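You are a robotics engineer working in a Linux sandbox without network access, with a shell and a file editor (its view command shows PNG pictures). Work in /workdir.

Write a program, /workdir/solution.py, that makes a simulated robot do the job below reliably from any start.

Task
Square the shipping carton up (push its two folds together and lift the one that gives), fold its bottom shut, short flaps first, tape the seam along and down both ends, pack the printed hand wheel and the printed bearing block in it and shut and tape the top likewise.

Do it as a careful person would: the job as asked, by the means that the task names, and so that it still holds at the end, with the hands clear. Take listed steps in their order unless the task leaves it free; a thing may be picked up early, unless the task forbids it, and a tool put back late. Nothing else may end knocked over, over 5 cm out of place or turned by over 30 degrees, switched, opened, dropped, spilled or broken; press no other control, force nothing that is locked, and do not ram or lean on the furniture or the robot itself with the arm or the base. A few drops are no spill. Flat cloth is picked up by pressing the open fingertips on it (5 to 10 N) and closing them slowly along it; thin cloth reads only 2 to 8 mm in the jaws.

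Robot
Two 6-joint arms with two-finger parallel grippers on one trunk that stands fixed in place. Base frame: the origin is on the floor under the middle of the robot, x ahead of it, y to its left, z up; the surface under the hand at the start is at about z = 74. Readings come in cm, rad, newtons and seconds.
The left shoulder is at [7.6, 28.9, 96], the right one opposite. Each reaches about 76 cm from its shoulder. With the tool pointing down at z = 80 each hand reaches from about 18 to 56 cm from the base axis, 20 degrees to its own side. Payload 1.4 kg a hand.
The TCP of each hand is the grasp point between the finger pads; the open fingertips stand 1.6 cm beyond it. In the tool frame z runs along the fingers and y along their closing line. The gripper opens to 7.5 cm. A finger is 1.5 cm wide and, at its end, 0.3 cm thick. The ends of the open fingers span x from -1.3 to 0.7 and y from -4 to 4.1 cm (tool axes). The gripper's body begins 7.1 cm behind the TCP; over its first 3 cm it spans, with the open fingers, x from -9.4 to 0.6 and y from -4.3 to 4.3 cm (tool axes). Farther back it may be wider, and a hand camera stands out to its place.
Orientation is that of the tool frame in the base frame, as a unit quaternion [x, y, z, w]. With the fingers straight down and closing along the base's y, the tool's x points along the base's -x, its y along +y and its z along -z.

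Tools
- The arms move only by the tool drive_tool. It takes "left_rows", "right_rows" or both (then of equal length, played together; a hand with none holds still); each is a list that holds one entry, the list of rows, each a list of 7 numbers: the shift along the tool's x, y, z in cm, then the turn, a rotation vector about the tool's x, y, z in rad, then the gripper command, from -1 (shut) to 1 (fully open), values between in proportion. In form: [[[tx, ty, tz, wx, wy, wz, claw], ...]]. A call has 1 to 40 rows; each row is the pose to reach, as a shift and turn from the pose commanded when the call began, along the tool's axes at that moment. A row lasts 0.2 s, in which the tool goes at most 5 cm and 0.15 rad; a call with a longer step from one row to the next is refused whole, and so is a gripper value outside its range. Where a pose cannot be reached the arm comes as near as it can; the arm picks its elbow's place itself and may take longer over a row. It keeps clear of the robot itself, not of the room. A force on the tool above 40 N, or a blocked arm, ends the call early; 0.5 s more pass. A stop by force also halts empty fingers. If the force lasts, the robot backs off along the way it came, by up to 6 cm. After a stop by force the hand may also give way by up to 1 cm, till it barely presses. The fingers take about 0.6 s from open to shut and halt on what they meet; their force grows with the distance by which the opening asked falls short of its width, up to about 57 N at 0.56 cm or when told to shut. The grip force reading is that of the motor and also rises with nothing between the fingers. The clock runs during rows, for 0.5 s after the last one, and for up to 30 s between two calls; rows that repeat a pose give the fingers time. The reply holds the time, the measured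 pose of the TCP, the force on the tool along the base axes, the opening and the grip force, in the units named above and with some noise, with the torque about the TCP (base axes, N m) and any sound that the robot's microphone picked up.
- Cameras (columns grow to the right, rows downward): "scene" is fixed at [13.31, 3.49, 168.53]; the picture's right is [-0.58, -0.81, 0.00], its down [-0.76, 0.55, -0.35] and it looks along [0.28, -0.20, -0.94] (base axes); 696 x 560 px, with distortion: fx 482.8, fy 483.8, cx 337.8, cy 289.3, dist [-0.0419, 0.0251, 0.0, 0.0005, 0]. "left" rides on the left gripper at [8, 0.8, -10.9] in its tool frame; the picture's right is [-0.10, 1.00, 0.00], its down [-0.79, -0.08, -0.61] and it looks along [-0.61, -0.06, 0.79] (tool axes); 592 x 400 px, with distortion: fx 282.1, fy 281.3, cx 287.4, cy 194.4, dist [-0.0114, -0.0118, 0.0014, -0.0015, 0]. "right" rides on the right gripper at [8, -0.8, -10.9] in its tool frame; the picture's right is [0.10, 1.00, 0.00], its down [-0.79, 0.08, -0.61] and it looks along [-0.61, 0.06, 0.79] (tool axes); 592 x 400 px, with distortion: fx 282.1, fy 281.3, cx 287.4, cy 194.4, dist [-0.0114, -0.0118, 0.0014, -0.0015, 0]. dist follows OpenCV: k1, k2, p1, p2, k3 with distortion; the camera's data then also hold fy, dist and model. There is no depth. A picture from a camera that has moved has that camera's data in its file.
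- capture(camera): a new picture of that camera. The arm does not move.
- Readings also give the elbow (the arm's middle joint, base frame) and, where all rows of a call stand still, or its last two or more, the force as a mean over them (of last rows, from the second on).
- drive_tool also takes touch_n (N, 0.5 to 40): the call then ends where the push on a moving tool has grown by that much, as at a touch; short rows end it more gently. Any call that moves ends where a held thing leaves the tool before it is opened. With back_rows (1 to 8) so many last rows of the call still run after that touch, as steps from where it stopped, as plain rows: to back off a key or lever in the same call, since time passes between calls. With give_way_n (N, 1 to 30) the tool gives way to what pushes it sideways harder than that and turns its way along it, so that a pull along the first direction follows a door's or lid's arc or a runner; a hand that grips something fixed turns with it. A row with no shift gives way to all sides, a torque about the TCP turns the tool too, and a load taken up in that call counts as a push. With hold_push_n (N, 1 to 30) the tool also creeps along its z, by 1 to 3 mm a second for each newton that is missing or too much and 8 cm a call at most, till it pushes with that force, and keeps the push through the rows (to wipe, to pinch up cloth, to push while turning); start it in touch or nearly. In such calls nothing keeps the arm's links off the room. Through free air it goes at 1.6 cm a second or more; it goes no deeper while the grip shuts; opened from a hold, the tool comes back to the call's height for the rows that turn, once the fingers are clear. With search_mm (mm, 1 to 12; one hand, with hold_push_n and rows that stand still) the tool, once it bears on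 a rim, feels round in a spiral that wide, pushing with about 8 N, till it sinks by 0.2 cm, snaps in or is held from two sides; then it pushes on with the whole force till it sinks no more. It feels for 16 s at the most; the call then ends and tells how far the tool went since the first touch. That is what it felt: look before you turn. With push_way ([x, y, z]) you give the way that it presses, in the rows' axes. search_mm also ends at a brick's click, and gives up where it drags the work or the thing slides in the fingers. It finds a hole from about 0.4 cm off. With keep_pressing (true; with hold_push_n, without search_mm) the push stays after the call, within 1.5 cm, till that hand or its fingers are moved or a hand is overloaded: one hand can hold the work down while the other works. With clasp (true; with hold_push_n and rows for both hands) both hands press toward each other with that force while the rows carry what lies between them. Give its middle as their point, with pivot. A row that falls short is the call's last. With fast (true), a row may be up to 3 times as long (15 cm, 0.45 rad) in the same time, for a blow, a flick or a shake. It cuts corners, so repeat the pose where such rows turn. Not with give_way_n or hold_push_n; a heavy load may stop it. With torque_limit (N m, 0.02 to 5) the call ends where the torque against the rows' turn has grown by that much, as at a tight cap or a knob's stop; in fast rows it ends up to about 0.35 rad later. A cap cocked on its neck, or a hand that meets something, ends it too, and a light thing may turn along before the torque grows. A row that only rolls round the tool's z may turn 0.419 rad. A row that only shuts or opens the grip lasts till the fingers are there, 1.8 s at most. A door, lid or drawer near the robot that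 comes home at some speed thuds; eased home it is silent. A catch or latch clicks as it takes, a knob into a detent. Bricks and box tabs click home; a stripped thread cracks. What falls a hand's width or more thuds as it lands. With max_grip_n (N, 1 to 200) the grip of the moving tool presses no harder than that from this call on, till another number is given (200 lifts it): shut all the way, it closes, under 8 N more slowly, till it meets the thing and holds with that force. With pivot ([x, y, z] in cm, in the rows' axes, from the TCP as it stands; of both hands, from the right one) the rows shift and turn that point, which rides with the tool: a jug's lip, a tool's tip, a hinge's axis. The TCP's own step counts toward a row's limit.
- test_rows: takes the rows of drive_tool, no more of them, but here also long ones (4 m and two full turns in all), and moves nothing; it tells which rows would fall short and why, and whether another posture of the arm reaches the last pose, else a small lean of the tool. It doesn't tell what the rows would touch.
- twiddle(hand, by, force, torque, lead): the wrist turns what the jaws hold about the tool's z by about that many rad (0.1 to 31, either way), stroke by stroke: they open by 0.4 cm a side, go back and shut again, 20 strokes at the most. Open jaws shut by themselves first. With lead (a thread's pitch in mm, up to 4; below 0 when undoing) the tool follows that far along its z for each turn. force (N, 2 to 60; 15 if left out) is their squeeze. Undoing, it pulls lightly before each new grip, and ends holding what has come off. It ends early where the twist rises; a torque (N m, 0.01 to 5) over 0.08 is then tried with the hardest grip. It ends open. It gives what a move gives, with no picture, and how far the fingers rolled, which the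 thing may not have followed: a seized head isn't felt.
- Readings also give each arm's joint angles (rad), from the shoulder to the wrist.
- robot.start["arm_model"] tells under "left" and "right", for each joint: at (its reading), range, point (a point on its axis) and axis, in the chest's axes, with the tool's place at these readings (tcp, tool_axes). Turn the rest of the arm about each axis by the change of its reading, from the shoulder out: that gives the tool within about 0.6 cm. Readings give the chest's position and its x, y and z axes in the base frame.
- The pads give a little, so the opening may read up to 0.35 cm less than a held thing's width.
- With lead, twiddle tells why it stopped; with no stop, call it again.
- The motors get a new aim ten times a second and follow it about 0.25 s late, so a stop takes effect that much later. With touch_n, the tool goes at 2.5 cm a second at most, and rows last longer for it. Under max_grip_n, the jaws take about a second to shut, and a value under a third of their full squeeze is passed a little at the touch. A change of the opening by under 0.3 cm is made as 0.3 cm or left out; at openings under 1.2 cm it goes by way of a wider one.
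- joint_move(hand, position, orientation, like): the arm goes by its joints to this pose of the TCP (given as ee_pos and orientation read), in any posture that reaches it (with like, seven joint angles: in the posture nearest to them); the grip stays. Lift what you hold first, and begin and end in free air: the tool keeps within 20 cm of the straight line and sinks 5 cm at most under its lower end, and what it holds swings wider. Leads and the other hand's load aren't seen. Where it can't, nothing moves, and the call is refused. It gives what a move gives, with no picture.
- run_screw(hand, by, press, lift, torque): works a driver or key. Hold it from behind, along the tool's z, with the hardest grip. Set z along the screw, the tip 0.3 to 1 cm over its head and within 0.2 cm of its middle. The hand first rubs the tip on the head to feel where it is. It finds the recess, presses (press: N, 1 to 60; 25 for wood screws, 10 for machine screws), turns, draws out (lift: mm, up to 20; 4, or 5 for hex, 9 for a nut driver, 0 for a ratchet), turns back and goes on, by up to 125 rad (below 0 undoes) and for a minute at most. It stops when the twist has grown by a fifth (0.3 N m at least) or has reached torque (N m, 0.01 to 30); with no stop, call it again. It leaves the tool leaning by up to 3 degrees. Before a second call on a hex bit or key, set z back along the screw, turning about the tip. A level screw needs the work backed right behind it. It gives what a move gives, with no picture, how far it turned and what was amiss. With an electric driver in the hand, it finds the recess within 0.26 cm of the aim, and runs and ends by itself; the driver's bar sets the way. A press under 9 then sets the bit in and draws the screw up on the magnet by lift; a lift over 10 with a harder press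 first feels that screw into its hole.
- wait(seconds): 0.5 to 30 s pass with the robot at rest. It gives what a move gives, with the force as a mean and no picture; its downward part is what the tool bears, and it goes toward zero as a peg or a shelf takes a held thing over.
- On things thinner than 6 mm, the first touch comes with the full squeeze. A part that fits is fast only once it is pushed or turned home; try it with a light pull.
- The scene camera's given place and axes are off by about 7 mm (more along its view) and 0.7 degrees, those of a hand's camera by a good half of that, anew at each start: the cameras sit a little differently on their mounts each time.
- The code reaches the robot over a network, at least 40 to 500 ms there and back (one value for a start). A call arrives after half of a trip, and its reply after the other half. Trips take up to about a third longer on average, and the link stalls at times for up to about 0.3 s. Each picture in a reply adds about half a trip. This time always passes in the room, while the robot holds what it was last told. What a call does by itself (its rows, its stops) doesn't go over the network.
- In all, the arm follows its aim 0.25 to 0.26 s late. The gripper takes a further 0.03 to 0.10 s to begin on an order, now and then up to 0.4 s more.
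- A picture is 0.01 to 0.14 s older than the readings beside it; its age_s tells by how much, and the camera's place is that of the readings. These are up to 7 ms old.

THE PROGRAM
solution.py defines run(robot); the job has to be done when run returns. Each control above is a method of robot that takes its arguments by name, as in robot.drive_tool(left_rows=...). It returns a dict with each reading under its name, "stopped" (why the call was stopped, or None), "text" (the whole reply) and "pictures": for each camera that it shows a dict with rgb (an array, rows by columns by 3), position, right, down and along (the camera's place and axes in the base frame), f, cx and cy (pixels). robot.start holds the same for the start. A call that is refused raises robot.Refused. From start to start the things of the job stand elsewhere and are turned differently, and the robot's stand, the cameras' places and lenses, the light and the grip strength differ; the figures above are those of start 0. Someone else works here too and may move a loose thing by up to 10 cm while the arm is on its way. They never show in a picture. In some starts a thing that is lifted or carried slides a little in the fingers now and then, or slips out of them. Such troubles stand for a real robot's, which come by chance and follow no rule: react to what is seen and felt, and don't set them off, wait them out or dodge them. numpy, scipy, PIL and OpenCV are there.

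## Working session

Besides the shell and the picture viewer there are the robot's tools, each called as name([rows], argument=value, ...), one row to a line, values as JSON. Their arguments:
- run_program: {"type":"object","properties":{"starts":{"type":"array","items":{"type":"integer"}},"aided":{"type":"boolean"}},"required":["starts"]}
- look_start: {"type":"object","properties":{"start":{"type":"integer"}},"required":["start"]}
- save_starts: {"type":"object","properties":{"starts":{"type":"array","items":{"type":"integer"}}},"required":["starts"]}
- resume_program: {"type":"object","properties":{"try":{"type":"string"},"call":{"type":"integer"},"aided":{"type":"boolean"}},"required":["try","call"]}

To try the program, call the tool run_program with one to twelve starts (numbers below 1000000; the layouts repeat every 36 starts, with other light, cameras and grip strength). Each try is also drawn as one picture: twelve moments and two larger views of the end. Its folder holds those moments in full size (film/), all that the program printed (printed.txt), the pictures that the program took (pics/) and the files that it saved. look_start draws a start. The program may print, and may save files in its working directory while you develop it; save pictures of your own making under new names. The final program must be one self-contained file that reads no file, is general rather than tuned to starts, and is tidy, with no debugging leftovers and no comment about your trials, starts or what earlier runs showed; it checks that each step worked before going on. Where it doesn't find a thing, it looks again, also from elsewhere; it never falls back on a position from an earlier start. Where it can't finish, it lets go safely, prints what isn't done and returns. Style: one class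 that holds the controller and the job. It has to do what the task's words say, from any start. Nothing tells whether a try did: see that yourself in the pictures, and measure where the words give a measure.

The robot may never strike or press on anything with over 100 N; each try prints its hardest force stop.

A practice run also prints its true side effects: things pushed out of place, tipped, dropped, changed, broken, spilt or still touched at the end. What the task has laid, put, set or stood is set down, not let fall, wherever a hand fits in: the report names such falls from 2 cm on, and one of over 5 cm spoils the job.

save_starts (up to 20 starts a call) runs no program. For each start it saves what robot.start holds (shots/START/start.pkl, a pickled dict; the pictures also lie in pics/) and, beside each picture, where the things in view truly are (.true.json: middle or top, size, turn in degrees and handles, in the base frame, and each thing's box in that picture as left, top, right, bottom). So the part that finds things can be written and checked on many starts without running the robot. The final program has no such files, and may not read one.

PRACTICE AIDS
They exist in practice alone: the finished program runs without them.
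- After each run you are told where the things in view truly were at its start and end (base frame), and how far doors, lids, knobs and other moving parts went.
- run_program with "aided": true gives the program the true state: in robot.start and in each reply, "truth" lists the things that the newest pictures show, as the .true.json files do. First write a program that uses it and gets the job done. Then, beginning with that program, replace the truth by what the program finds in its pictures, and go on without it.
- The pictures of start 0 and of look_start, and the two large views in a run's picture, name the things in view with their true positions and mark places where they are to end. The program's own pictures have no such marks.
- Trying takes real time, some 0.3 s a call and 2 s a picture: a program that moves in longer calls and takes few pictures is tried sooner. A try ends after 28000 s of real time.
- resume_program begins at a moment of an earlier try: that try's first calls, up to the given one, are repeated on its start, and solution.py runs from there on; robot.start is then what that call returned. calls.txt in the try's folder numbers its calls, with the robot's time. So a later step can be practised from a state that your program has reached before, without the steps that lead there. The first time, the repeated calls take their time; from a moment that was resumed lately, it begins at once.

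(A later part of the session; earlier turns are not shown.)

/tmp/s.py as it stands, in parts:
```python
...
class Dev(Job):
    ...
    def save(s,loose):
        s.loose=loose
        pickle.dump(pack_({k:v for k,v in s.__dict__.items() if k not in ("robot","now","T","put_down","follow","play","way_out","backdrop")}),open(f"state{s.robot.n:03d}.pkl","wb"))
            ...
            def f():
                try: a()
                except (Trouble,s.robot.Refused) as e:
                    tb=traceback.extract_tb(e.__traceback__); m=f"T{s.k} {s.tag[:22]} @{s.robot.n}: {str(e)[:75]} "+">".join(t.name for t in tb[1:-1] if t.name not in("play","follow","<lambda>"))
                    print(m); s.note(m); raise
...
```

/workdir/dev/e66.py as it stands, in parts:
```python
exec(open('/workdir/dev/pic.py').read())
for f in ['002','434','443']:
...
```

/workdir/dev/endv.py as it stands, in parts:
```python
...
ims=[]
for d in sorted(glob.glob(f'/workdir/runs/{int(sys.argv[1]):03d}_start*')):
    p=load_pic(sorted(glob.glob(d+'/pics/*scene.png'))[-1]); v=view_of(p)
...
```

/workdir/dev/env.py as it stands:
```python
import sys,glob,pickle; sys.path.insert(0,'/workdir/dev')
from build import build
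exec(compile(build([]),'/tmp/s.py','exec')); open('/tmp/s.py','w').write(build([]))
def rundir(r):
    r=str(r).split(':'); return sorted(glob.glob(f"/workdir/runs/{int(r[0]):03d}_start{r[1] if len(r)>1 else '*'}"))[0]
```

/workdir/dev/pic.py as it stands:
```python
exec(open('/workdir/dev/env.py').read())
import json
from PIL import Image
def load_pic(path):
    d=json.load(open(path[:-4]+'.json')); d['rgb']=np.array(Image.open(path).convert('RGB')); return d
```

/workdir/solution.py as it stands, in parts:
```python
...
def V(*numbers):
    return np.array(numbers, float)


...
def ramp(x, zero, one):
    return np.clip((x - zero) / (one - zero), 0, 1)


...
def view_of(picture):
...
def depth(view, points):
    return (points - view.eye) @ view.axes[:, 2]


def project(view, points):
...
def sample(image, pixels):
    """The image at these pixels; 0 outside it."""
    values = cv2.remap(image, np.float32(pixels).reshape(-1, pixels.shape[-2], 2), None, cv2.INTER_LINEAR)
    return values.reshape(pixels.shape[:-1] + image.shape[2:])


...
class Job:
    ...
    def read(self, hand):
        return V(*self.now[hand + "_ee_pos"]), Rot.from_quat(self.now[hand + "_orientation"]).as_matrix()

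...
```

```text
truly, parts that move: shipping carton left wall turns from 90 (shut) to 0 (open) degrees: 2 at the start, 2 to 135 on the way, 88 at the end; shipping carton left top flap turns from 90 (shut) to 0 (open) degrees: 0 at the start, -7.7 to 156 on the way, 94.6 at the end; shipping carton left bottom flap turns from 90 (shut) to 0 (open) degrees: 0 at the start, 0 to 160.6 on the way, 89.7 at the end; shipping carton right bottom flap turns from 90 (shut) to 0 (open) degrees: -0 at the start, -2.5 to 156.6 on the way, 90.1 at the end; shipping carton back bottom flap turns from 90 (shut) to 0 (open) degrees: 0 at the start, -4.7 to 90.6 on the way, 90 at the end; shipping carton front top flap turns from 90 (shut) to 0 (open) degrees: 0 at the start, -0.5 to 90.5 on the way, 90.4 at the end; shipping carton front bottom flap turns from 90 (shut) to 0 (open) degrees: 0 at the start, -0.4 to 90.5 on the way, 90 at the end; shipping carton right wall turns from 90 (shut) to 0 (open) degrees: 2 at the start, 2 to 135 on the way, 88 at the end
Done: the carton is packed and taped.

start 399: the program ran to its end; ended at 1135 s after 448 calls; force stops 0; side effects: none; picture: runs/138_start399/film.png
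truly, at the start (base frame, cm): printed hand wheel middle [31.4, 0.3, 75.5], turned 110.0 degrees; shipping carton inside top [42.8, -19.0, 81.8], turned -101.0 degrees; printed bearing block middle [41.8, 2.6, 75.7], turned -29.0 degrees; shipping carton back bottom flap middle [35.7, -32.9, 75.1], turned to 0.0 degrees (shut 90.0, open 0.0); shipping carton front bottom flap middle [38.5, -18.2, 74.2], turned to 0.0 degrees (shut 90.0, open 0.0); shipping carton left bottom flap middle [39.4, -15.3, 74.8], turned to 0.0 degrees (shut 90.0, open 0.0); shipping carton back wall middle [44.2, -34.5, 75.1], turned to 178.0 degrees (shut 90.0, open 0.0); shipping carton left wall middle [47.5, -16.8, 74.8], turned to 2.0 degrees (shut 90.0, open 0.0); shipping carton back top flap middle [52.7, -36.1, 75.1], turned to 0.0 degrees (shut 90.0, open 0.0); shipping carton front top flap middle [55.4, -21.4, 74.2], turned to 0.0 degrees (shut 90.0, open 0.0); shipping carton left top flap middle [55.6, -18.3, 74.8], turned to 0.0 degrees (shut 90.0, open 0.0)
truly, at the end (base frame, cm): shipping carton middle [47.1, 4.2, 79.0], turned -17.0 degrees; printed hand wheel middle [42.0, -4.7, 76.1], turned -157.0 degrees; printed bearing block middle [43.6, 1.2, 76.4], turned 160.0 degrees; red tape gun middle [47.4, -60.1, 76.9], turned 1.0 degrees; stepper driver middle [41.5, -74.0, 75.1], turned 82.0 degrees; stepper driver middle [48.9, -74.0, 75.1], turned -5.0 degrees; stepper driver middle [37.7, -79.5, 75.1], turned -90.0 degrees; stepper driver middle [45.2, -79.5, 75.1], turned -98.0 degrees; stepper driver middle [52.7, -79.5, 75.1], turned 100.0 degrees; control unit middle [48.2, -96.0, 78.6], turned -90.0 degrees
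truly, parts that move: shipping carton back bottom flap turns from 90 (shut) to 0 (open) degrees: 0 at the start, -4.8 to 90.6 on the way, 90.1 at the end; shipping carton front bottom flap turns from 90 (shut) to 0 (open) degrees: 0 at the start, -0.2 to 90.5 on the way, 90 at the end; shipping carton left bottom flap turns from 90 (shut) to 0 (open) degrees: 0 at the start, 0 to 158.5 on the way, 89.7 at the end; shipping carton back wall turns from 90 (shut) to 0 (open) degrees: 178 at the start, 45 to 178 on the way, 91.3 at the end; shipping carton left wall turns from 90 (shut) to 0 (open) degrees: 2 at the start, 2 to 135 on the way, 88.7 at the end; shipping carton back top flap turns from 90 (shut) to 0 (open) degrees: 0 at the start, -1.7 to 90.5 on the way, 90.4 at the end; shipping carton front top flap turns from 90 (shut) to 0 (open) degrees: 0 at the start, -0.2 to 90.6 on the way, 90.6 at the end; shipping carton left top flap turns from 90 (shut) to 0 (open) degrees: 0 at the start, -6 to 155.3 on the way, 95.2 at the end
Done: the carton is packed and taped.
```

```bash
cd /workdir; python3 dev/endv.py 138; cp /tmp/a.png /tmp/ends138.png; for d in runs/138_start*; do echo "$d: $(cat $d/printed.txt | tr '\n' '|') scene pics $(ls $d/pics/*scene.png | wc -l)"; done; ls runs/138_start387 runs/138_start387/film; awk '{print $4,$5,$6,$7,$8}' runs/138_start*/calls.txt | sort | uniq -c | sort -rn | head; cmp solution.py runs/138_start387/solution.py && echo same; sed -n '/def next_step/,$p' src/5_tape.py
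```

```text
runs/138_start387: Done: the carton is packed and taped.| scene pics 48
runs/138_start388: Done: the carton is packed and taped.| scene pics 46
runs/138_start389: Done: the carton is packed and taped.| scene pics 47
runs/138_start390: Done: the carton is packed and taped.| scene pics 48
runs/138_start391: Done: the carton is packed and taped.| scene pics 47
runs/138_start392: Done: the carton is packed and taped.| scene pics 48
runs/138_start394: Done: the carton is packed and taped.| scene pics 46
runs/138_start395: Done: the carton is packed and taped.| scene pics 46
runs/138_start396: Done: the carton is packed and taped.| scene pics 51
runs/138_start397: Done: the carton is packed and taped.| scene pics 48
runs/138_start398: Done: the carton is packed and taped.| scene pics 51
runs/138_start399: Done: the carton is packed and taped.| scene pics 44
runs/138_start387:
calls.txt
film
film.png
pics
printed.txt
solution.py

runs/138_start387/film:
00_0s.png
01_65s.png
02_154s.png
03_287s.png
04_511s.png
05_663s.png
06_824s.png
07_888s.png
08_979s.png
09_1069s.png
10_1224s.png
11_1297s.png
   4545 drive_tool    
    737 capture    
    174 wait    
      5 joint_move    
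same
    def next_step(self):
        """What is to be done next, by what was last seen: its name, the action and how often it may be tried."""
        carton, top = self.carton, self.taped > 0
        if not self.stands:
            return "find the things", self.survey, 3
        end, gun = "top" if top else "bottom", self.things["gun"]
        if self.taped == 2:
            if np.linalg.norm(gun.centre - self.gun_home.centre) > 2.5 or abs(wrap(gun.yaw - self.gun_home.yaw)) > 14:
                return "put the tape gun back", lambda: self.swivel_gun(self.gun_home), 5
            return None
        if not standing(carton):
            if carton.shear < 30:
                return "open the flat carton", self.open_up, 16
            return "stand the carton " + ("on its bottom" if top else "up"), self.stand_up, 4
        if top != self.top_is_up():
            return "turn the carton over", self.tip_over, 4 * top
        clear = "move the parts out of the carton's way"
        if not self.cleared and self.tries[clear] < 3:
            return clear, self.make_room_to_tip, 3
        for name in PARTS:
            fallen = "set down the " + name + " that fell into the carton"
            if top and name not in self.packed and not self.holds(self.things[name]):
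                return "pack the " + name, lambda: self.pack(name), 8
            if top and name not in self.packed:
                return fallen, lambda: (self.repack if self.tries[fallen] < 5 else self.leave_fallen)(name), 9
        long, short = carton.flaps[int(top), ::2].min(), carton.flaps[int(top), 1::2].min()
        shorts, longs = (f"fold the {kind} {end} flaps" for kind in ("short", "long"))
        for_shorts, for_longs = (f"turn the carton for its {kind} {end} flaps" for kind in ("short", "long"))
        spread, place = f"spread the long {end} flaps", self.stands[top][0] if top else self.square_place()
        across = self.stands_at(place, 90, np.clip(self.tries[for_shorts] / 2, 1 if top else 2, 2))
        # Short flaps that stand higher than this would jam the long ones.
        flat = 80 + 6 * across + 5 * self.tries[longs] - 2.5 * self.short_folds * (self.short_folds - 1)
        if long < 35 and short < flat:
            if not top and abs(carton.shear - 90) > 6 and carton.flaps[0, 1::2].max() < 20:
                if not self.stands_at(place, 90, 4):
                    return "turn the carton to square it", lambda: self.turn(place, 90), 4
                return "square the carton", self.twist, 5
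            if not across:
                return for_shorts, lambda: self.turn(place, 90), 7
            if self.jammed or (short < 15 and 3.5 < carton.flaps[int(top), ::2].max() and not self.tries[spread]):
                return spread, self.spread, 4
            return shorts, lambda: self.fold(0), 10
        if long < 35:
            half_shut = carton.flaps[int(top), ::2].max() > 35
            if not self.stands_at(*self.stands[top], np.clip(self.tries[for_longs] / 2, 1 + half_shut, 2)):
                return for_longs, lambda: self.turn(*self.stands[top]), 9
            return longs, lambda: self.fold(1), 4
        if not self.stands_at(*self.stands[top], 2) and self.tries["slide the carton to tape its " + end] < 3:
            return "slide the carton to tape its " + end, lambda: self.shove(*self.stands[top]), 3
        if self.taping_ease(gun) < 0.5:
            return "lay the gun ready", lambda: self.swivel_gun(self.gun_rest()), 10
        return "tape the " + end, self.tape, 5

    def let_loose(self):
        """After a trouble: draws the hands back and sets down what they still hold."""
        self.wait(1)
        if self.carton and not self.rolled:  # flaps that were held down spring back
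            self.carton = self.carton._replace(flaps=np.minimum(self.carton.flaps, self.seen.flaps))
        for hand in HANDS:
            if self.load[hand] is not None and self.now[hand + "_width"] < 0.6:
                self.load[hand] = None
                del self.put_down[hand]
                if self.way_out.get(hand) == self.leave_seam:
                    del self.way_out[hand]
        for hand in HANDS[::-1]:
            self.attempt(lambda: self.withdraw(hand))
        for put_down in list(self.put_down.values()):
            put_down()

    def attempt(self, *actions):
        """Runs the actions, up to the first trouble. Tells whether there was none."""
        try:
            for action in actions:
                action()
            return True
        except (Trouble, self.robot.Refused) as trouble:
            self.trouble = str(trouble)
            return False

    def run(self):
        while step := self.next_step():
            name, action, limit = step
            self.tries[name] += 1
            checks = [self.see_carton, self.find_missing] if self.stands else []
            if self.tries[name] > limit or not (self.attempt(action, *checks) or any(
                    self.attempt(self.let_loose, *checks) for _ in range(3))):
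                self.attempt(self.let_loose)
                print("Not done: could not", name, "nor do what comes after it. Last trouble:", self.trouble)
                return
        print("Done: the carton is packed and taped.")


def run(robot):
    Job(robot).run()
```

View /tmp/ends138.png

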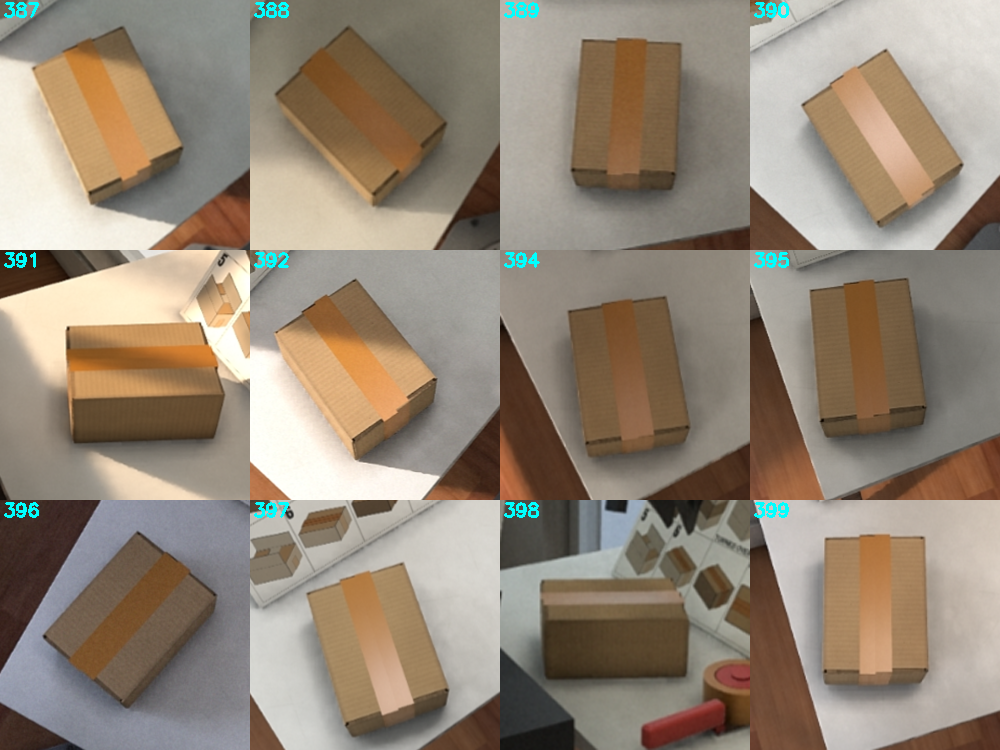

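```bash
cd /workdir; cat > dev/midv.py <<'EOF'
# for each start of a run: the scene after the bottom was taped, and the last scene with both parts in sight
exec(open('/workdir/dev/pic.py').read())
import sys
def crop(p,label,c=None,r=21):
    v=view_of(p)
    if c is None:
        pts=V(*product(np.arange(36,54,1.5),np.arange(-20,8,1.5),[82])); around=V(*product((-7,0,7),(-5,0,5),(0,)))
        c=pts[np.argmax(sample(np.float32(ramp(v.red+v.yellow,.1,.3)*ramp(v.bright,-1.2,-.7)),project(v,pts[:,None]+around)).sum(1))]
    px=project(v,c); r=r*v.lens[0]/depth(v,c)
    im=cv2.resize(cv2.getRectSubPix(p['rgb'],(int(2*r),int(2*r)),tuple(map(float,px))),(220,220),interpolation=cv2.INTER_CUBIC)
    cv2.putText(im,label,(3,16),0,.5,(0,255,255),2); return im
A,B=[],[]
for d in sorted(glob.glob(f'/workdir/runs/{int(sys.argv[1]):03d}_start*')):
    fs=sorted(glob.glob(d+'/pics/*scene.png')); s=d.split('start')[1]
    n=np.array([int(f.split('/')[-1][:3]) for f in fs]); gaps=np.diff(n)
    half=[i for i in range(len(gaps)) if 0.3*n[-1]<n[i+1]<0.62*n[-1]]
    i=max(half,key=lambda i:gaps[i])+1
    A.append(crop(load_pic(fs[i]),f'{s} bottom'))
    def green(f):
        p=load_pic(f); v=view_of(p); h=cv2.cvtColor(p['rgb'],cv2.COLOR_RGB2HSV)
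        pts=V(*product(np.arange(32,54,.5),np.arange(-20,6,.5),[77])); px=np.clip(project(v,pts).astype(int),0,np.array(h.shape[1::-1])-1); q=h[px[:,1],px[:,0]]
        return ((q[:,0]>40)&(q[:,0]<90)&(q[:,1]>90)&(q[:,2]>15)).sum()
    later=[f for f in fs[i+1:] if green(f)>6] or fs[-12:-11]
    B.append(crop(load_pic(later[-1]),f'{s} packed',V(42,-7,80),18))
grid=lambda ims:np.vstack([np.hstack(ims[i:i+6]) for i in range(0,len(ims),6)])
Image.fromarray(np.vstack([grid(A),grid(B)])).save('/tmp/b.png')
EOF
python3 dev/midv.py 138; grep -c joint_move runs/138_start*/calls.txt; grep -n "joint_move" -B8 solution.py | head -40
```

```text
runs/138_start387/calls.txt:2
runs/138_start388/calls.txt:0
runs/138_start389/calls.txt:0
runs/138_start390/calls.txt:0
runs/138_start391/calls.txt:1
runs/138_start392/calls.txt:0
runs/138_start394/calls.txt:0
runs/138_start395/calls.txt:0
runs/138_start396/calls.txt:2
runs/138_start397/calls.txt:0
runs/138_start398/calls.txt:0
runs/138_start399/calls.txt:0
665-                done = first + int(loosed[1]) - 1  # open fingers have only left what they pushed
666-                self.follow({hand: [(*row[done][0], row[done][1])] for hand, row in rows.items()}, hold=0)
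667-                return self.play({hand: row[done:] for hand, row in rows.items()}, **options)
668-
669-    def settle(self, hand):
670-        """Rows count from the last command, which is only roughly known after a stop: this sets it anew."""
671-        p, R = self.command[hand]
672-        with suppress(self.robot.Refused):
673:            self.now = self.robot.joint_move(hand=hand, position=p.tolist(),
```

View /tmp/b.png

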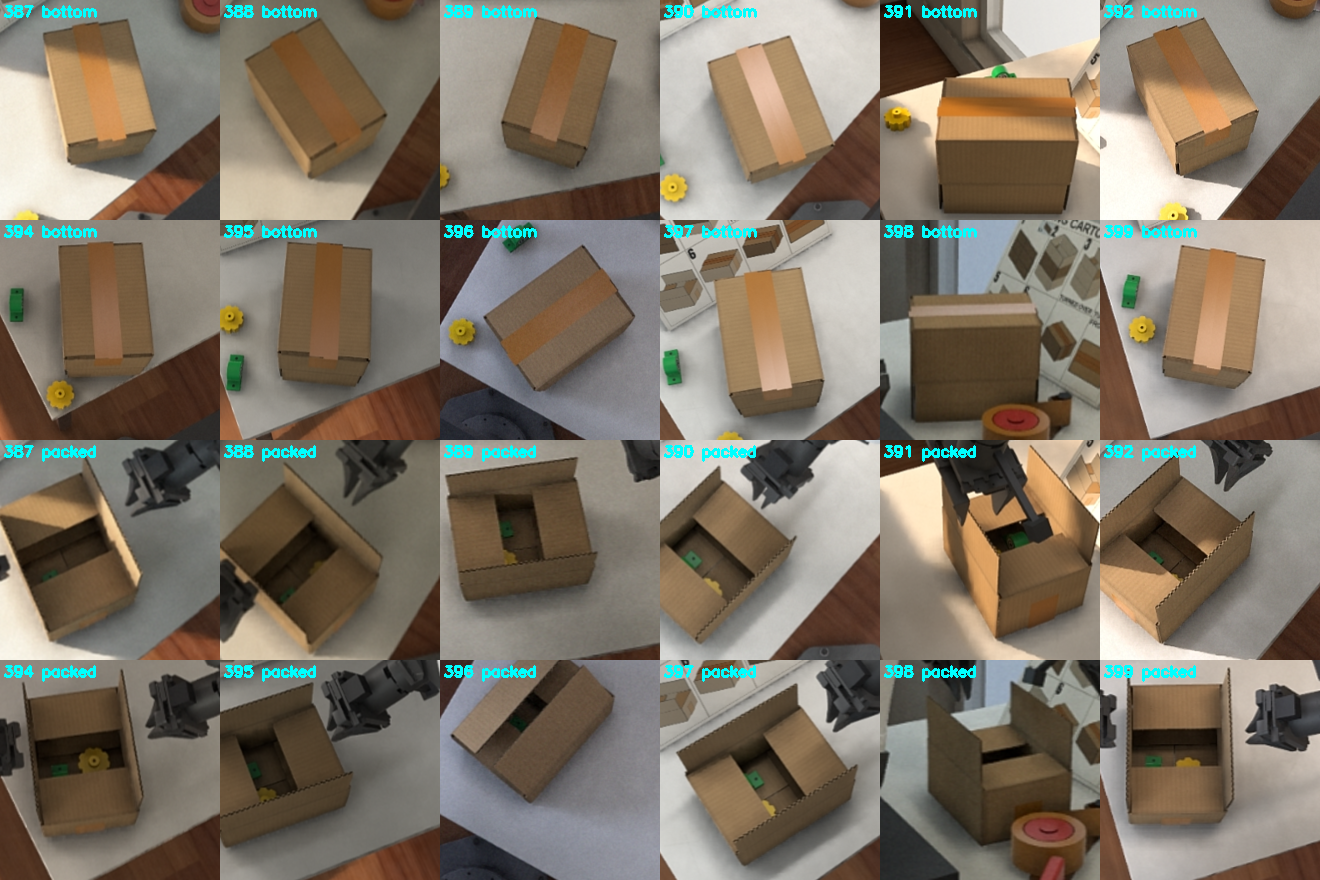

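```bash
cd /workdir; for s in 387 391 396; do echo == $s; grep -n joint_move runs/138_start$s/calls.txt | cut -d: -f2; ls runs/138_start$s/pics/*.png | sed 's/.*\///;s/.png//;s/_scene/s/;s/_left/l/;s/_right/r/' | tr '\n' ' '; echo; done; sed -n 632,680p solution.py; grep -n "settle(" solution.py; sed -n '/    def tape(self/,/    def next_step/p' solution.py
```

```text
== 387
42 98.1 s joint_move
56 124.7 s joint_move
000l 000r 000s 002s 006l 010l 014l 020r 024r 028r 029s 031s 032s 035l 047l 056s 058s 060l 073s 078s 080s 123s 126s 135s 136s 138s 146s 148s 161s 163s 168s 171s 178s 180s 199s 201r 208s 211r 216s 299s 301s 307s 310s 318s 321l 326s 332s 333s 335l 340s 346s 347s 350s 357s 359s 375s 378s 385s 387s 405s 408r 413s 494s 496r 503s 
== 391
88 222.6 s joint_move
000l 000r 000s 002s 006l 010l 014l 020r 024r 028r 029s 031s 032s 035l 047s 053s 056s 099s 103s 114s 115s 117s 125s 127s 140s 142s 148s 150s 157s 159s 178s 180r 188s 191r 196s 279s 281s 287s 290s 298s 300l 305s 310s 314r 315s 318r 319s 322l 327s 333s 337r 339s 341s 348s 350s 366s 369s 375s 377s 395s 398r 403s 484s 486r 494s 
== 396
377 1122.2 s joint_move
380 1127.8 s joint_move
000l 000r 000s 002s 006l 010l 014l 020r 024r 028r 029s 031s 032s 035l 047l 049s 051l 063s 068s 070s 113s 116s 125s 126s 128s 141s 143s 149s 152s 159s 161s 180s 182r 189s 192r 198s 281s 283s 289s 292s 300s 303l 308s 314s 315s 317l 322s 328s 329s 332s 339s 341s 357s 359s 364s 367s 374s 376s 394s 397r 402s 414s 417s 419r 428s 430r 435s 513s 515r 522s 
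        """Drives the hands through rows of (pose, opening)."""
        commands = {hand: [(nominal(hand, pose, self.slack[hand]), width) for pose, width in row]
                    for hand, row in rows.items()}
        self.heard = ""
        for first in range(0, max(map(len, rows.values())), 40):
            batch = {hand: commands[hand][first:first + 40] for hand in rows}
            call = {}
            for hand in batch:
                p0, R0 = self.command[hand]
                call[hand + "_rows"] = [[
                    [*map(float, R0.T @ (p - p0)), *map(float, Rot.from_matrix(R0.T @ R).as_rotvec()),
                     float(np.clip(width / 3.75 - 1, -1, 1))] for (p, R), width in batch[hand]]]
            self.now = self.robot.drive_tool(**call, **options)
            self.heard += "".join(line for line in self.now["text"].split("\n") if "heard" in line)
            stop = self.now["stopped"]
            short = re.search(r"(\w+) hand out of reach.*?row (\d+).*?short by ([\d.]+) cm", self.now["text"])
            for hand in batch:
                poses = [self.command[hand]] + [pose for pose, _ in batch[hand]]
                self.command[hand], self.width[hand] = batch[hand][-1]
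                if short:  # that row was the call's last
                    reached, missed = poses[int(short[2]) - 1:][:2]
                    lack = float(short[3]) / max(apart(reached, missed)[0], float(short[3]), 0.01)
                    self.command[hand] = between(missed, reached, lack * (hand == short[1]))
                    self.adrift.add(short[1])
                    if max(apart(self.command[hand], commands[hand][-1][0]) / V(3, 0.3)) > 1:
                        stop = stop or "the " + short[1] + " arm was held back"
            if stop:
                for hand in HANDS if self.now["stopped"] else batch:
                    self.command[hand] = self.read(hand)
                    self.adrift.add(hand)
                loosed = re.search(r"row (\d+) \((\w+) hand\): the held thing left", stop)
                if not loosed or self.load[loosed[2]] is not None or self.width[loosed[2]] < 1:
                    raise Trouble(stop)
                done = first + int(loosed[1]) - 1  # open fingers have only left what they pushed
                self.follow({hand: [(*row[done][0], row[done][1])] for hand, row in rows.items()}, hold=0)
                return self.play({hand: row[done:] for hand, row in rows.items()}, **options)

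    def settle(self, hand):
        """Rows count from the last command, which is only roughly known after a stop: this sets it anew."""
        p, R = self.command[hand]
        with suppress(self.robot.Refused):
            self.now = self.robot.joint_move(hand=hand, position=p.tolist(),
                                             like=list(self.now[hand + "_joint angles"]),
                                             orientation=Rot.from_matrix(R).as_quat().tolist())
            self.adrift.remove(hand)

    def follow(self, ways, speed=2.0, turn=0.11, hold=1, **options):
        """Moves the hands in step along straight lines. A way is a list of poses, each with an opening or without."""
        last = {hand: (*self.aim(hand), self.width[hand]) for hand in ways}
669:    def settle(self, hand):
803:            self.settle(hand)
    def tape(self):
        """Holds the long flaps down and rolls tape up the far wall, along the seam and down the near wall."""
        self.trim, self.offset = np.zeros(3), np.zeros(3)
        self.give_room("right")
        rest = self.gun_rest()
        self.take_gun(GUN_HOLD)
        self.lift_gun(GUN_HOLD)
        self.bear_down(self.flap_press()[1])
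        if self.tip("left")[2] > self.rim()[2] + 2.4:
            raise Trouble("the long flaps don't lie flat")
        self.set_flaps(1, 90)
        self.travel({"right": self.roller_command(V(7.5, -6, 5), 86)}, speed=2.5)
        self.way_out["right"] = self.leave_seam
        self.feel_for_carton()
        self.tape_wall(REACH, 88, -4.5 * X, (-2.6, -4, -5.2, -4, -2.6, -0.9))
        self.tape_far_end()
        self.way_out.pop("left")()
        self.travel({"left": self.shifted("left", self.seam_axes() @ V(-2, 20, 2))})
        self.tape_top()
        self.roll_top(-7.7, 2)
        self.bear_down(self.anchor_press()[1])
        self.tape_near_end()
        self.tape_wall(-REACH, 36, V(4.2, 0, -0.5), (-2.6, -1.2, -2.6, -4, -5.2))
        self.rolled = True
        for hand in HANDS[::-1]:
            self.way_out.pop(hand)()
        self.bring_gun(rest, GUN_HOLD)

    def tape_wall(self, along, pitch, force, heights):
        """Rolls up and down a wall, and again a little to the side until the tape rips to the end of the way."""
        middle, total = self.offset[1], 0
        for attempt, aside in enumerate(ASIDE):
            self.offset[1] = middle + aside
            if attempt:
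                self.roll(V(along + np.sign(along) * 0.8, 0, heights[0]), pitch, tries=2)
            rips = [self.roll(V(along, 0, height), pitch, force, (0, 1, 1)) for height in heights]
            total += sum(rips)
            if sum(rips) >= 2 and any(rips[-2:]):
                return
        if total < 4:
            raise Trouble("the tape does not take on the end wall")
        self.offset[1] = middle

    def feel_for_carton(self):
        """Touches the carton's top and far wall with the gun, to learn how far off the readings are."""
        self.roll(V(7.5, -6, 3.2), 86)
        self.feel(V(7.5, -6, ROLLER_RADIUS), 86, -Z, 3.5)
        across = V(7.5, -6, 3), V(REACH + 2, 0, 3)
        self.follow({"right": [self.roller_command(place, 87) for place in across]}, hold=0)
        self.roll(V(REACH + 2, 0, -3), 88, tries=2, speed=1.5)
        self.feel(V(REACH, 0, -3), 88, -X)

    def roll_top(self, along, force=7):
        """Rolls to a place on the seam. Gives the count of rips, or None if the roller has dropped over an edge."""
        rips = self.roll(V(along, 0, ROLLER_RADIUS), np.interp(along, *SEAM_PITCH), -force * Z, (1, 1, 0))
        drop = ROLLER_RADIUS + 0.5 - self.roller()[2]
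        if drop < 1:
            self.offset[2] -= drop
            return rips

    def land(self, along):
        """Sets the roller on the seam from above."""
        pitch = np.interp(along, *SEAM_PITCH)
        self.roll(V(along, 0, 3.2), pitch, tries=2)
        self.roll(V(along, 0, ROLLER_RADIUS), pitch, -3.5 * Z, (1, 1, 0))
        self.offset[2] += self.roller()[2] - ROLLER_RADIUS

    def tape_far_end(self):
        """Lifts the roller over the far edge, sets it down and rolls back to that edge."""
        def climb():
            self.trim[0] = 0
            self.roll(V(REACH + 0.8, 0, -0.5), 88, steer=(0, 1, 0))
            self.roll(V(REACH + 0.3, 0, 3.2), 86, tries=2)
            self.land(7.6)
        climb()
        for along in (7.6, 8.4, 9.1, 9.7, 10.2):
            if self.roll_top(along) is None:
                return climb()

    def tape_top(self):
        """Rolls along the seam. Where the tape stops ripping, it sets the roller down anew, a little to the side."""
        along, ripped, attempt, middle = 7.6, 7.6, 0, self.offset[1]
        while along > -7.8:
            rips, reached = self.roll_top(along), self.roller()[0]
            along -= 0.9
            if rips and reached < ripped - 0.5:
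                ripped, attempt, middle = reached, 0, self.offset[1]
            elif reached < ripped - 3.2:
                attempt += 1
                if attempt > 4:
                    raise Trouble("the tape does not take on the seam")
                self.trim[:2] = 0
                self.roll(V(reached, 0, 3.2), np.interp(reached, *SEAM_PITCH))
                self.offset[1], along = middle + 1.25 * ASIDE[attempt], min(ripped + 0.5, 7.6)
                self.land(along)

    def tape_near_end(self):
        """Rolls on until the roller drops over the near edge, and feels for the wall below it."""
        for along in np.arange(-7.7, -15, -0.7):
            on_top = self.roller()[0]
            if self.roll_top(along, 6) is None:
                break
        else:
            raise Trouble("the gun does not find the near edge")
        self.offset[0] += max(self.roller()[0], on_top - 2.5) + REACH - 0.6  # it springs far out as it drops
        self.trim[0] = 0
        self.roll(V(-REACH - 1.2, 0, -1.5), 36, steer=(1, 1, 0))
        self.roll(V(-REACH - 1.2, 0, -3), 36, tries=2)
        self.feel(V(-REACH, 0, -3), 36, X)

    # ---------------------------------------------------------------- the job

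    def next_step(self):
```

```bash
cd /workdir; cat > dev/wallv.py <<'EOF'
# enlarged near end wall after the bottom was taped
exec(open('/workdir/dev/pic.py').read())
import sys
ims=[]
for d in sorted(glob.glob(f'/workdir/runs/{int(sys.argv[1]):03d}_start*')):
    fs=sorted(glob.glob(d+'/pics/*scene.png')); s=d.split('start')[1]
    n=np.array([int(f.split('/')[-1][:3]) for f in fs]); gaps=np.diff(n)
    i=max([i for i in range(len(gaps)) if 0.3*n[-1]<n[i+1]<0.62*n[-1]],key=lambda i:gaps[i])+1
    p=load_pic(fs[i]); v=view_of(p)
    pts=V(*product(np.arange(36,54,1.5),np.arange(-20,8,1.5),[88])); around=V(*product((-7,0,7),(-5,0,5),(0,)))
    c=pts[np.argmax(sample(np.float32(ramp(v.red+v.yellow,.1,.3)*ramp(v.bright,-1.2,-.7)),project(v,pts[:,None]+around)).sum(1))]+V(-8,3,-3)
    px=project(v,c); r=10*v.lens[0]/depth(v,c)
    im=cv2.resize(cv2.getRectSubPix(p['rgb'],(int(2*r),int(2*r)),tuple(map(float,px))),(300,300),interpolation=cv2.INTER_CUBIC)
    cv2.putText(im,f'{s} #{n[i]}',(3,16),0,.6,(0,255,255),2); ims.append(im)
Image.fromarray(np.vstack([np.hstack(ims[i:i+4]) for i in range(0,len(ims),4)])).save('/tmp/c.png')
EOF
python3 dev/wallv.py 138
```

```text
(no output)
```

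View /tmp/c.png

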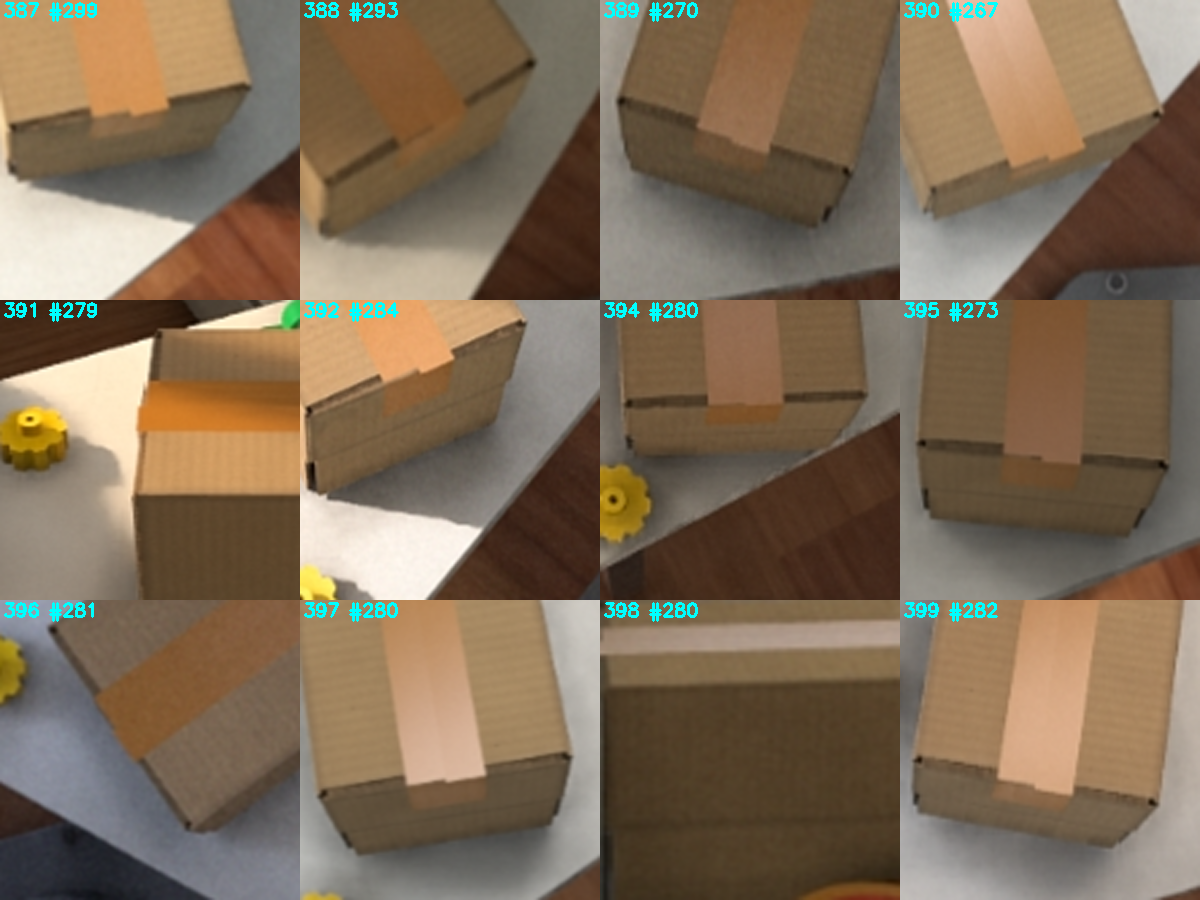

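```bash
cd /workdir; ls runs/138_start398/pics/*.png | sed 's/.*\///;s/.png//;s/_scene/s/;s/_left/l/;s/_right/r/' | tr '\n' ' '; python3 - <<'EOF'
from PIL import Image, ImageDraw
import glob
def tile(s,n):
    f=glob.glob(f'/workdir/runs/138_start{s}/pics/{n[:3]}_*.png')[0]
    im=Image.open(f).convert('RGB').resize((330,255)); ImageDraw.Draw(im).text((3,3),f'{s} {f.split("/")[-1]}',fill=(0,255,255)); return im
hand=[f.split('/')[-1] for f in sorted(glob.glob('/workdir/runs/138_start398/pics/*.png')) if 'scene' not in f and 305<int(f.split('/')[-1][:3])<390]
L=[(387,n) for n in ('032','056','060','073')]+[(396,n) for n in ('394','402','417','428')]+[(391,n) for n in ('056','099')]+[(398,n) for n in hand[-6:]]
W=Image.new('RGB',(1320,255*((len(L)+3)//4)))
for i,(s,n) in enumerate(L): W.paste(tile(s,n),(330*(i%4),255*(i//4)))
W.save('/tmp/d.png')
EOF
echo; sed -n '36,58p' runs/138_start387/calls.txt | tr '\n' ';'; echo; sed -n '372,402p' runs/138_start396/calls.txt | tr '\n' ';'
```

```text
000l 000r 000s 002s 007l 011l 015l 021r 025r 029r 030s 032s 033s 034s 039l 041s 044l 047l 059s 064s 066s 110s 112s 121s 123s 125s 139s 141s 147s 149s 155s 157s 176s 178r 187s 190r 195s 280s 282s 288s 291s 299s 301r 306s 311s 314r 315s 318r 320s 323l 328s 333s 337r 339s 341s 348s 350s 366s 369s 375s 377s 383s 385s 391s 393s 411s 414r 419s 504s 506r 514s 
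36 86.4 s capture;37 88.7 s drive_tool;38 91.7 s drive_tool;39 93.4 s drive_tool;40 95.2 s wait;41 97.1 s drive_tool;42 98.1 s joint_move;43 98.5 s capture;44 101.3 s drive_tool;45 101.6 s capture;46 105.2 s drive_tool;47 105.5 s capture;48 107.8 s drive_tool;49 110.8 s drive_tool;50 112.3 s drive_tool;51 114.9 s drive_tool;52 116.5 s drive_tool;53 118.6 s drive_tool;54 120.0 s drive_tool;55 123.7 s drive_tool;56 124.7 s joint_move;57 125.0 s capture;58 129.8 s drive_tool;
372 1114.3 s wait;373 1116.1 s drive_tool;374 1117.2 s drive_tool;375 1119.1 s drive_tool;376 1121.2 s drive_tool;377 1122.2 s joint_move;378 1122.5 s capture;379 1126.8 s drive_tool;380 1127.8 s joint_move;381 1128.2 s capture;382 1133.1 s drive_tool;383 1133.4 s capture;384 1136.1 s drive_tool;385 1138.3 s drive_tool;386 1140.5 s drive_tool;387 1143.3 s drive_tool;388 1148.4 s drive_tool;389 1151.2 s drive_tool;390 1154.1 s drive_tool;391 1155.9 s drive_tool;392 1156.2 s capture;393 1160.4 s drive_tool;394 1160.7 s capture;395 1163.5 s drive_tool;396 1165.7 s drive_tool;397 1168.0 s drive_tool;398 1172.6 s drive_tool;399 1172.8 s capture;400 1176.2 s drive_tool;401 1177.9 s drive_tool;402 1179.3 s drive_tool;
```

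View /tmp/d.png

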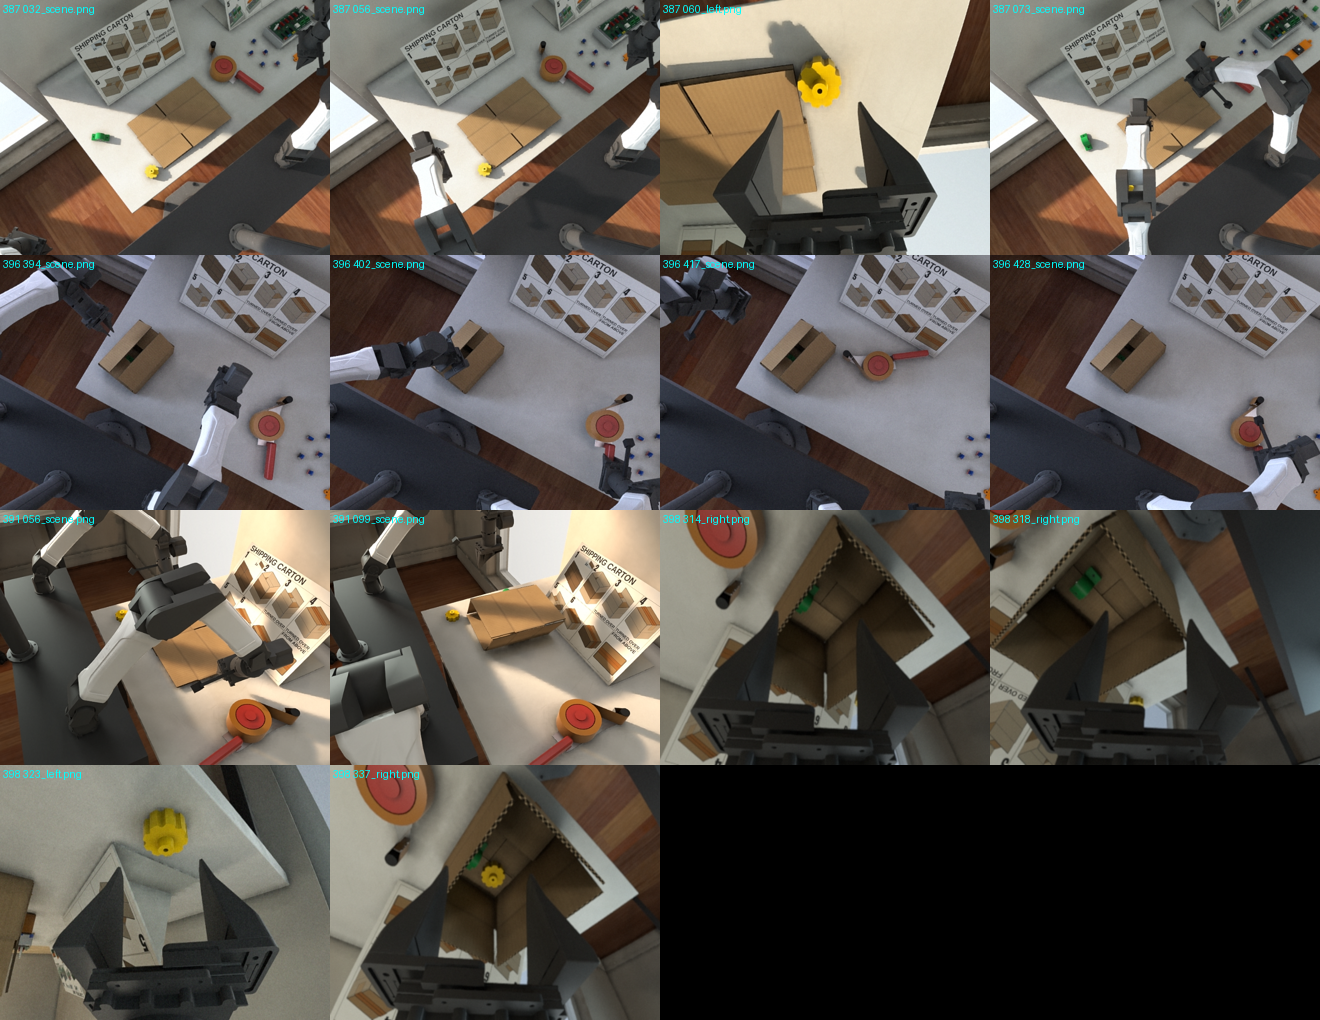

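```bash
cd /workdir; sed -n '72,92p' runs/138_start391/calls.txt | tr '\n' ';'; echo; sed -n '362,372p' runs/138_start396/calls.txt | tr '\n' ';'; cmp solution.py /tmp/final_138.py && cat > solution.py <<'EOF'
def run(robot):
    s = robot.start
    print("STOPPED:", s.get("stopped"))
    print({k: s[k] for k in ("left_ee_pos", "left_width", "right_ee_pos", "right_width") if k in s})
    print([l[:200] for l in s["text"].split("\n") if "heard" in l or "reach" in l])
EOF
```

```text
72 151.0 s drive_tool;73 176.7 s wait;74 181.5 s drive_tool;75 182.8 s drive_tool;76 187.1 s drive_tool;77 187.2 s capture;78 192.0 s drive_tool;79 198.4 s drive_tool;80 198.6 s capture;81 202.4 s drive_tool;82 203.9 s drive_tool;83 205.5 s drive_tool;84 210.6 s drive_tool;85 212.7 s drive_tool;86 214.7 s drive_tool;87 221.7 s drive_tool;88 222.6 s joint_move;89 222.8 s capture;90 224.4 s capture;91 232.6 s drive_tool;92 232.7 s capture;
362 1087.8 s drive_tool;363 1090.0 s drive_tool;364 1092.2 s drive_tool;365 1097.4 s drive_tool;366 1097.7 s capture;367 1101.0 s drive_tool;368 1102.6 s drive_tool;369 1104.0 s drive_tool;370 1105.5 s drive_tool;371 1112.5 s drive_tool;372 1114.3 s wait;
```

resume_program(try="138_start387", call=39)

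```text
start 387: the program ran to its end; ended at 94 s after 0 calls; force stops 0; side effects: none; picture: runs/139_start387/film.png
truly, at the start (base frame, cm): shipping carton middle [43.2, -5.5, 74.2], turned -90.0 degrees; printed hand wheel middle [33.0, 9.2, 75.5], turned 38.0 degrees; shipping carton inside top [39.0, -5.5, 81.8], turned -90.0 degrees; printed bearing block middle [57.3, 16.7, 75.7], turned 49.0 degrees; shipping carton back bottom flap middle [34.6, -20.5, 75.1], turned to 0.0 degrees (shut 90.0, open 0.0); shipping carton front bottom flap middle [34.6, -5.5, 74.2], turned to 0.0 degrees (shut 90.0, open 0.0); shipping carton left bottom flap middle [35.0, -2.5, 74.8], turned to 0.0 degrees (shut 90.0, open 0.0); shipping carton back wall middle [43.2, -20.5, 75.1], turned to 178.0 degrees (shut 90.0, open 0.0); shipping carton left wall middle [43.2, -2.5, 74.8], turned to 2.0 degrees (shut 90.0, open 0.0); shipping carton back top flap middle [51.8, -20.5, 75.1], turned to 0.0 degrees (shut 90.0, open 0.0); shipping carton front top flap middle [51.8, -5.5, 74.2], turned to 0.0 degrees (shut 90.0, open 0.0); shipping carton left top flap middle [51.4, -2.5, 74.8], turned to 0.0 degrees (shut 90.0, open 0.0); red tape gun middle [46.6, -44.1, 76.9], turned 10.0 degrees
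truly, at the end (base frame, cm): shipping carton middle [43.2, -5.5, 74.2], turned -90.0 degrees; printed hand wheel middle [33.0, 7.8, 75.5], turned 40.0 degrees; shipping carton inside top [39.0, -5.5, 81.8], turned -90.0 degrees; printed bearing block middle [56.8, 19.2, 75.7], turned -14.0 degrees; shipping carton left bottom flap middle [35.0, -2.5, 74.8], turned to 0.0 degrees (shut 90.0, open 0.0); shipping carton front bottom flap middle [34.6, -5.5, 74.2], turned to 0.0 degrees (shut 90.0, open 0.0); shipping carton left wall middle [43.2, -2.5, 74.8], turned to 2.0 degrees (shut 90.0, open 0.0); shipping carton left top flap middle [51.4, -2.5, 74.8], turned to 0.0 degrees (shut 90.0, open 0.0); shipping carton front top flap middle [51.8, -5.5, 74.2], turned to 0.0 degrees (shut 90.0, open 0.0); stepper driver middle [41.5, -59.0, 75.1], turned 82.0 degrees; stepper driver middle [37.7, -64.5, 75.1], turned -90.0 degrees; shipping carton back bottom flap middle [34.6, -20.5, 75.1], turned to 0.0 degrees (shut 90.0, open 0.0); stepper driver middle [45.2, -64.5, 75.1], turned -98.0 degrees; red tape gun middle [46.6, -44.1, 76.9], turned 10.0 degrees; stepper driver middle [48.9, -59.0, 75.1], turned -5.0 degrees; shipping carton back wall middle [43.2, -20.5, 75.1], turned to 178.0 degrees (shut 90.0, open 0.0)
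truly, parts that move: shipping carton back bottom flap turns from 90 (shut) to 0 (open) degrees: 0 at the start, 0 to 0 on the way, 0 at the end; shipping carton front bottom flap turns from 90 (shut) to 0 (open) degrees: 0 at the start, 0 to 0 on the way, 0 at the end; shipping carton left bottom flap turns from 90 (shut) to 0 (open) degrees: 0 at the start, 0 to 0 on the way, 0 at the end; shipping carton back wall turns from 90 (shut) to 0 (open) degrees: 178 at the start, 178 to 178 on the way, 178 at the end; shipping carton left wall turns from 90 (shut) to 0 (open) degrees: 2 at the start, 2 to 2 on the way, 2 at the end; shipping carton back top flap turns from 90 (shut) to 0 (open) degrees: 0 at the start, 0 to 0 on the way, 0 at the end; shipping carton front top flap turns from 90 (shut) to 0 (open) degrees: 0 at the start, 0 to 0 on the way, 0 at the end; shipping carton left top flap turns from 90 (shut) to 0 (open) degrees: 0 at the start, 0 to 0 on the way, 0 at the end
STOPPED: stopped in row 3 (left hand): the held thing left the tool; the commanded pose is now the measured one
{'left_ee_pos': [33.02, 9.36, 79.81], 'left_width': 4.22, 'right_ee_pos': [28.23, -53.32, 98.06], 'right_width': 0.0}
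[]
```

resume_program(try="138_start396", call=371)

```text
start 396: the program ran to its end; ended at 1113 s after 0 calls; force stops 0; side effects: post carton back top is still touched; post carton front top is still touched; picture: runs/140_start396/film.png
truly, at the start (base frame, cm): shipping carton middle [37.8, -14.4, 74.2], turned -90.0 degrees; printed hand wheel middle [34.2, 3.4, 75.5], turned -122.0 degrees; shipping carton inside top [33.6, -14.3, 81.8], turned -90.0 degrees; printed bearing block middle [45.7, 2.8, 75.7], turned -108.0 degrees; shipping carton front bottom flap middle [29.2, -14.3, 74.2], turned to 0.0 degrees (shut 90.0, open 0.0); shipping carton left bottom flap middle [29.6, -11.3, 74.8], turned to 0.0 degrees (shut 90.0, open 0.0); shipping carton back bottom flap middle [29.1, -29.3, 75.1], turned to 0.0 degrees (shut 90.0, open 0.0); shipping carton left wall middle [37.8, -11.3, 74.8], turned to 2.0 degrees (shut 90.0, open 0.0); shipping carton back wall middle [37.7, -29.3, 75.1], turned to 178.0 degrees (shut 90.0, open 0.0); shipping carton left top flap middle [46.0, -11.4, 74.8], turned to 0.0 degrees (shut 90.0, open 0.0); shipping carton front top flap middle [46.4, -14.4, 74.2], turned to 0.0 degrees (shut 90.0, open 0.0); shipping carton back top flap middle [46.4, -29.4, 75.1], turned to 0.0 degrees (shut 90.0, open 0.0)
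truly, at the end (base frame, cm): shipping carton middle [47.2, 6.7, 79.0], turned -12.0 degrees; printed hand wheel middle [41.0, -3.0, 76.2], turned 8.0 degrees; shipping carton inside top [45.6, -0.8, 74.8], turned -12.0 degrees; printed bearing block middle [42.1, 2.7, 76.4], turned -11.0 degrees; shipping carton left top flap middle [39.0, 0.7, 83.0], turned to 96.1 degrees (shut 90.0, open 0.0); shipping carton front top flap middle [46.4, 3.0, 84.1], turned to 85.4 degrees (shut 90.0, open 0.0); shipping carton back top flap middle [45.1, -4.7, 84.1], turned to 85.5 degrees (shut 90.0, open 0.0); shipping carton left wall middle [35.3, 1.4, 79.0], turned to 88.7 degrees (shut 90.0, open 0.0); shipping carton left bottom flap middle [39.0, 0.7, 74.5], turned to 89.7 degrees (shut 90.0, open 0.0); shipping carton back wall middle [44.3, -8.4, 79.0], turned to 91.3 degrees (shut 90.0, open 0.0); shipping carton right top flap middle [52.4, -2.4, 83.3], turned to 92.1 degrees (shut 90.0, open 0.0); shipping carton front bottom flap middle [46.4, 3.0, 74.2], turned to 90.0 degrees (shut 90.0, open 0.0); shipping carton back bottom flap middle [45.1, -4.7, 74.2], turned to 90.0 degrees (shut 90.0, open 0.0); shipping carton right wall middle [56.2, -3.1, 79.0], turned to 88.7 degrees (shut 90.0, open 0.0); red tape gun middle [59.3, -29.2, 76.9], turned 126.0 degrees; stepper driver middle [48.9, -69.0, 75.1], turned -5.0 degrees
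truly, parts that move: shipping carton front bottom flap turns from 90 (shut) to 0 (open) degrees: 0 at the start, -0.3 to 90.6 on the way, 90 at the end; shipping carton left bottom flap turns from 90 (shut) to 0 (open) degrees: 0 at the start, -0.6 to 158.3 on the way, 89.7 at the end; shipping carton back bottom flap turns from 90 (shut) to 0 (open) degrees: 0 at the start, -5.9 to 90.6 on the way, 90 at the end; shipping carton left wall turns from 90 (shut) to 0 (open) degrees: 2 at the start, 2 to 135 on the way, 88.7 at the end; shipping carton back wall turns from 90 (shut) to 0 (open) degrees: 178 at the start, 45 to 178 on the way, 91.3 at the end; shipping carton left top flap turns from 90 (shut) to 0 (open) degrees: 0 at the start, -7.8 to 158.1 on the way, 96.1 at the end; shipping carton front top flap turns from 90 (shut) to 0 (open) degrees: 0 at the start, 0 to 90.6 on the way, 85.4 at the end; shipping carton back top flap turns from 90 (shut) to 0 (open) degrees: 0 at the start, -0.8 to 90.5 on the way, 85.5 at the end
STOPPED: stopped in row 26 (right hand): the held thing left the tool; the commanded pose is now the measured one
{'left_ee_pos': [40.76, 0.5, 86.28], 'left_width': 4.96, 'right_ee_pos': [49.31, -39.45, 95.2], 'right_width': 0.0}
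[]
```

```bash
cd /workdir; cp solution.py /tmp/probe.py; cp /tmp/final_138.py solution.py; wc -l solution.py
```

```text
2161 solution.py
```

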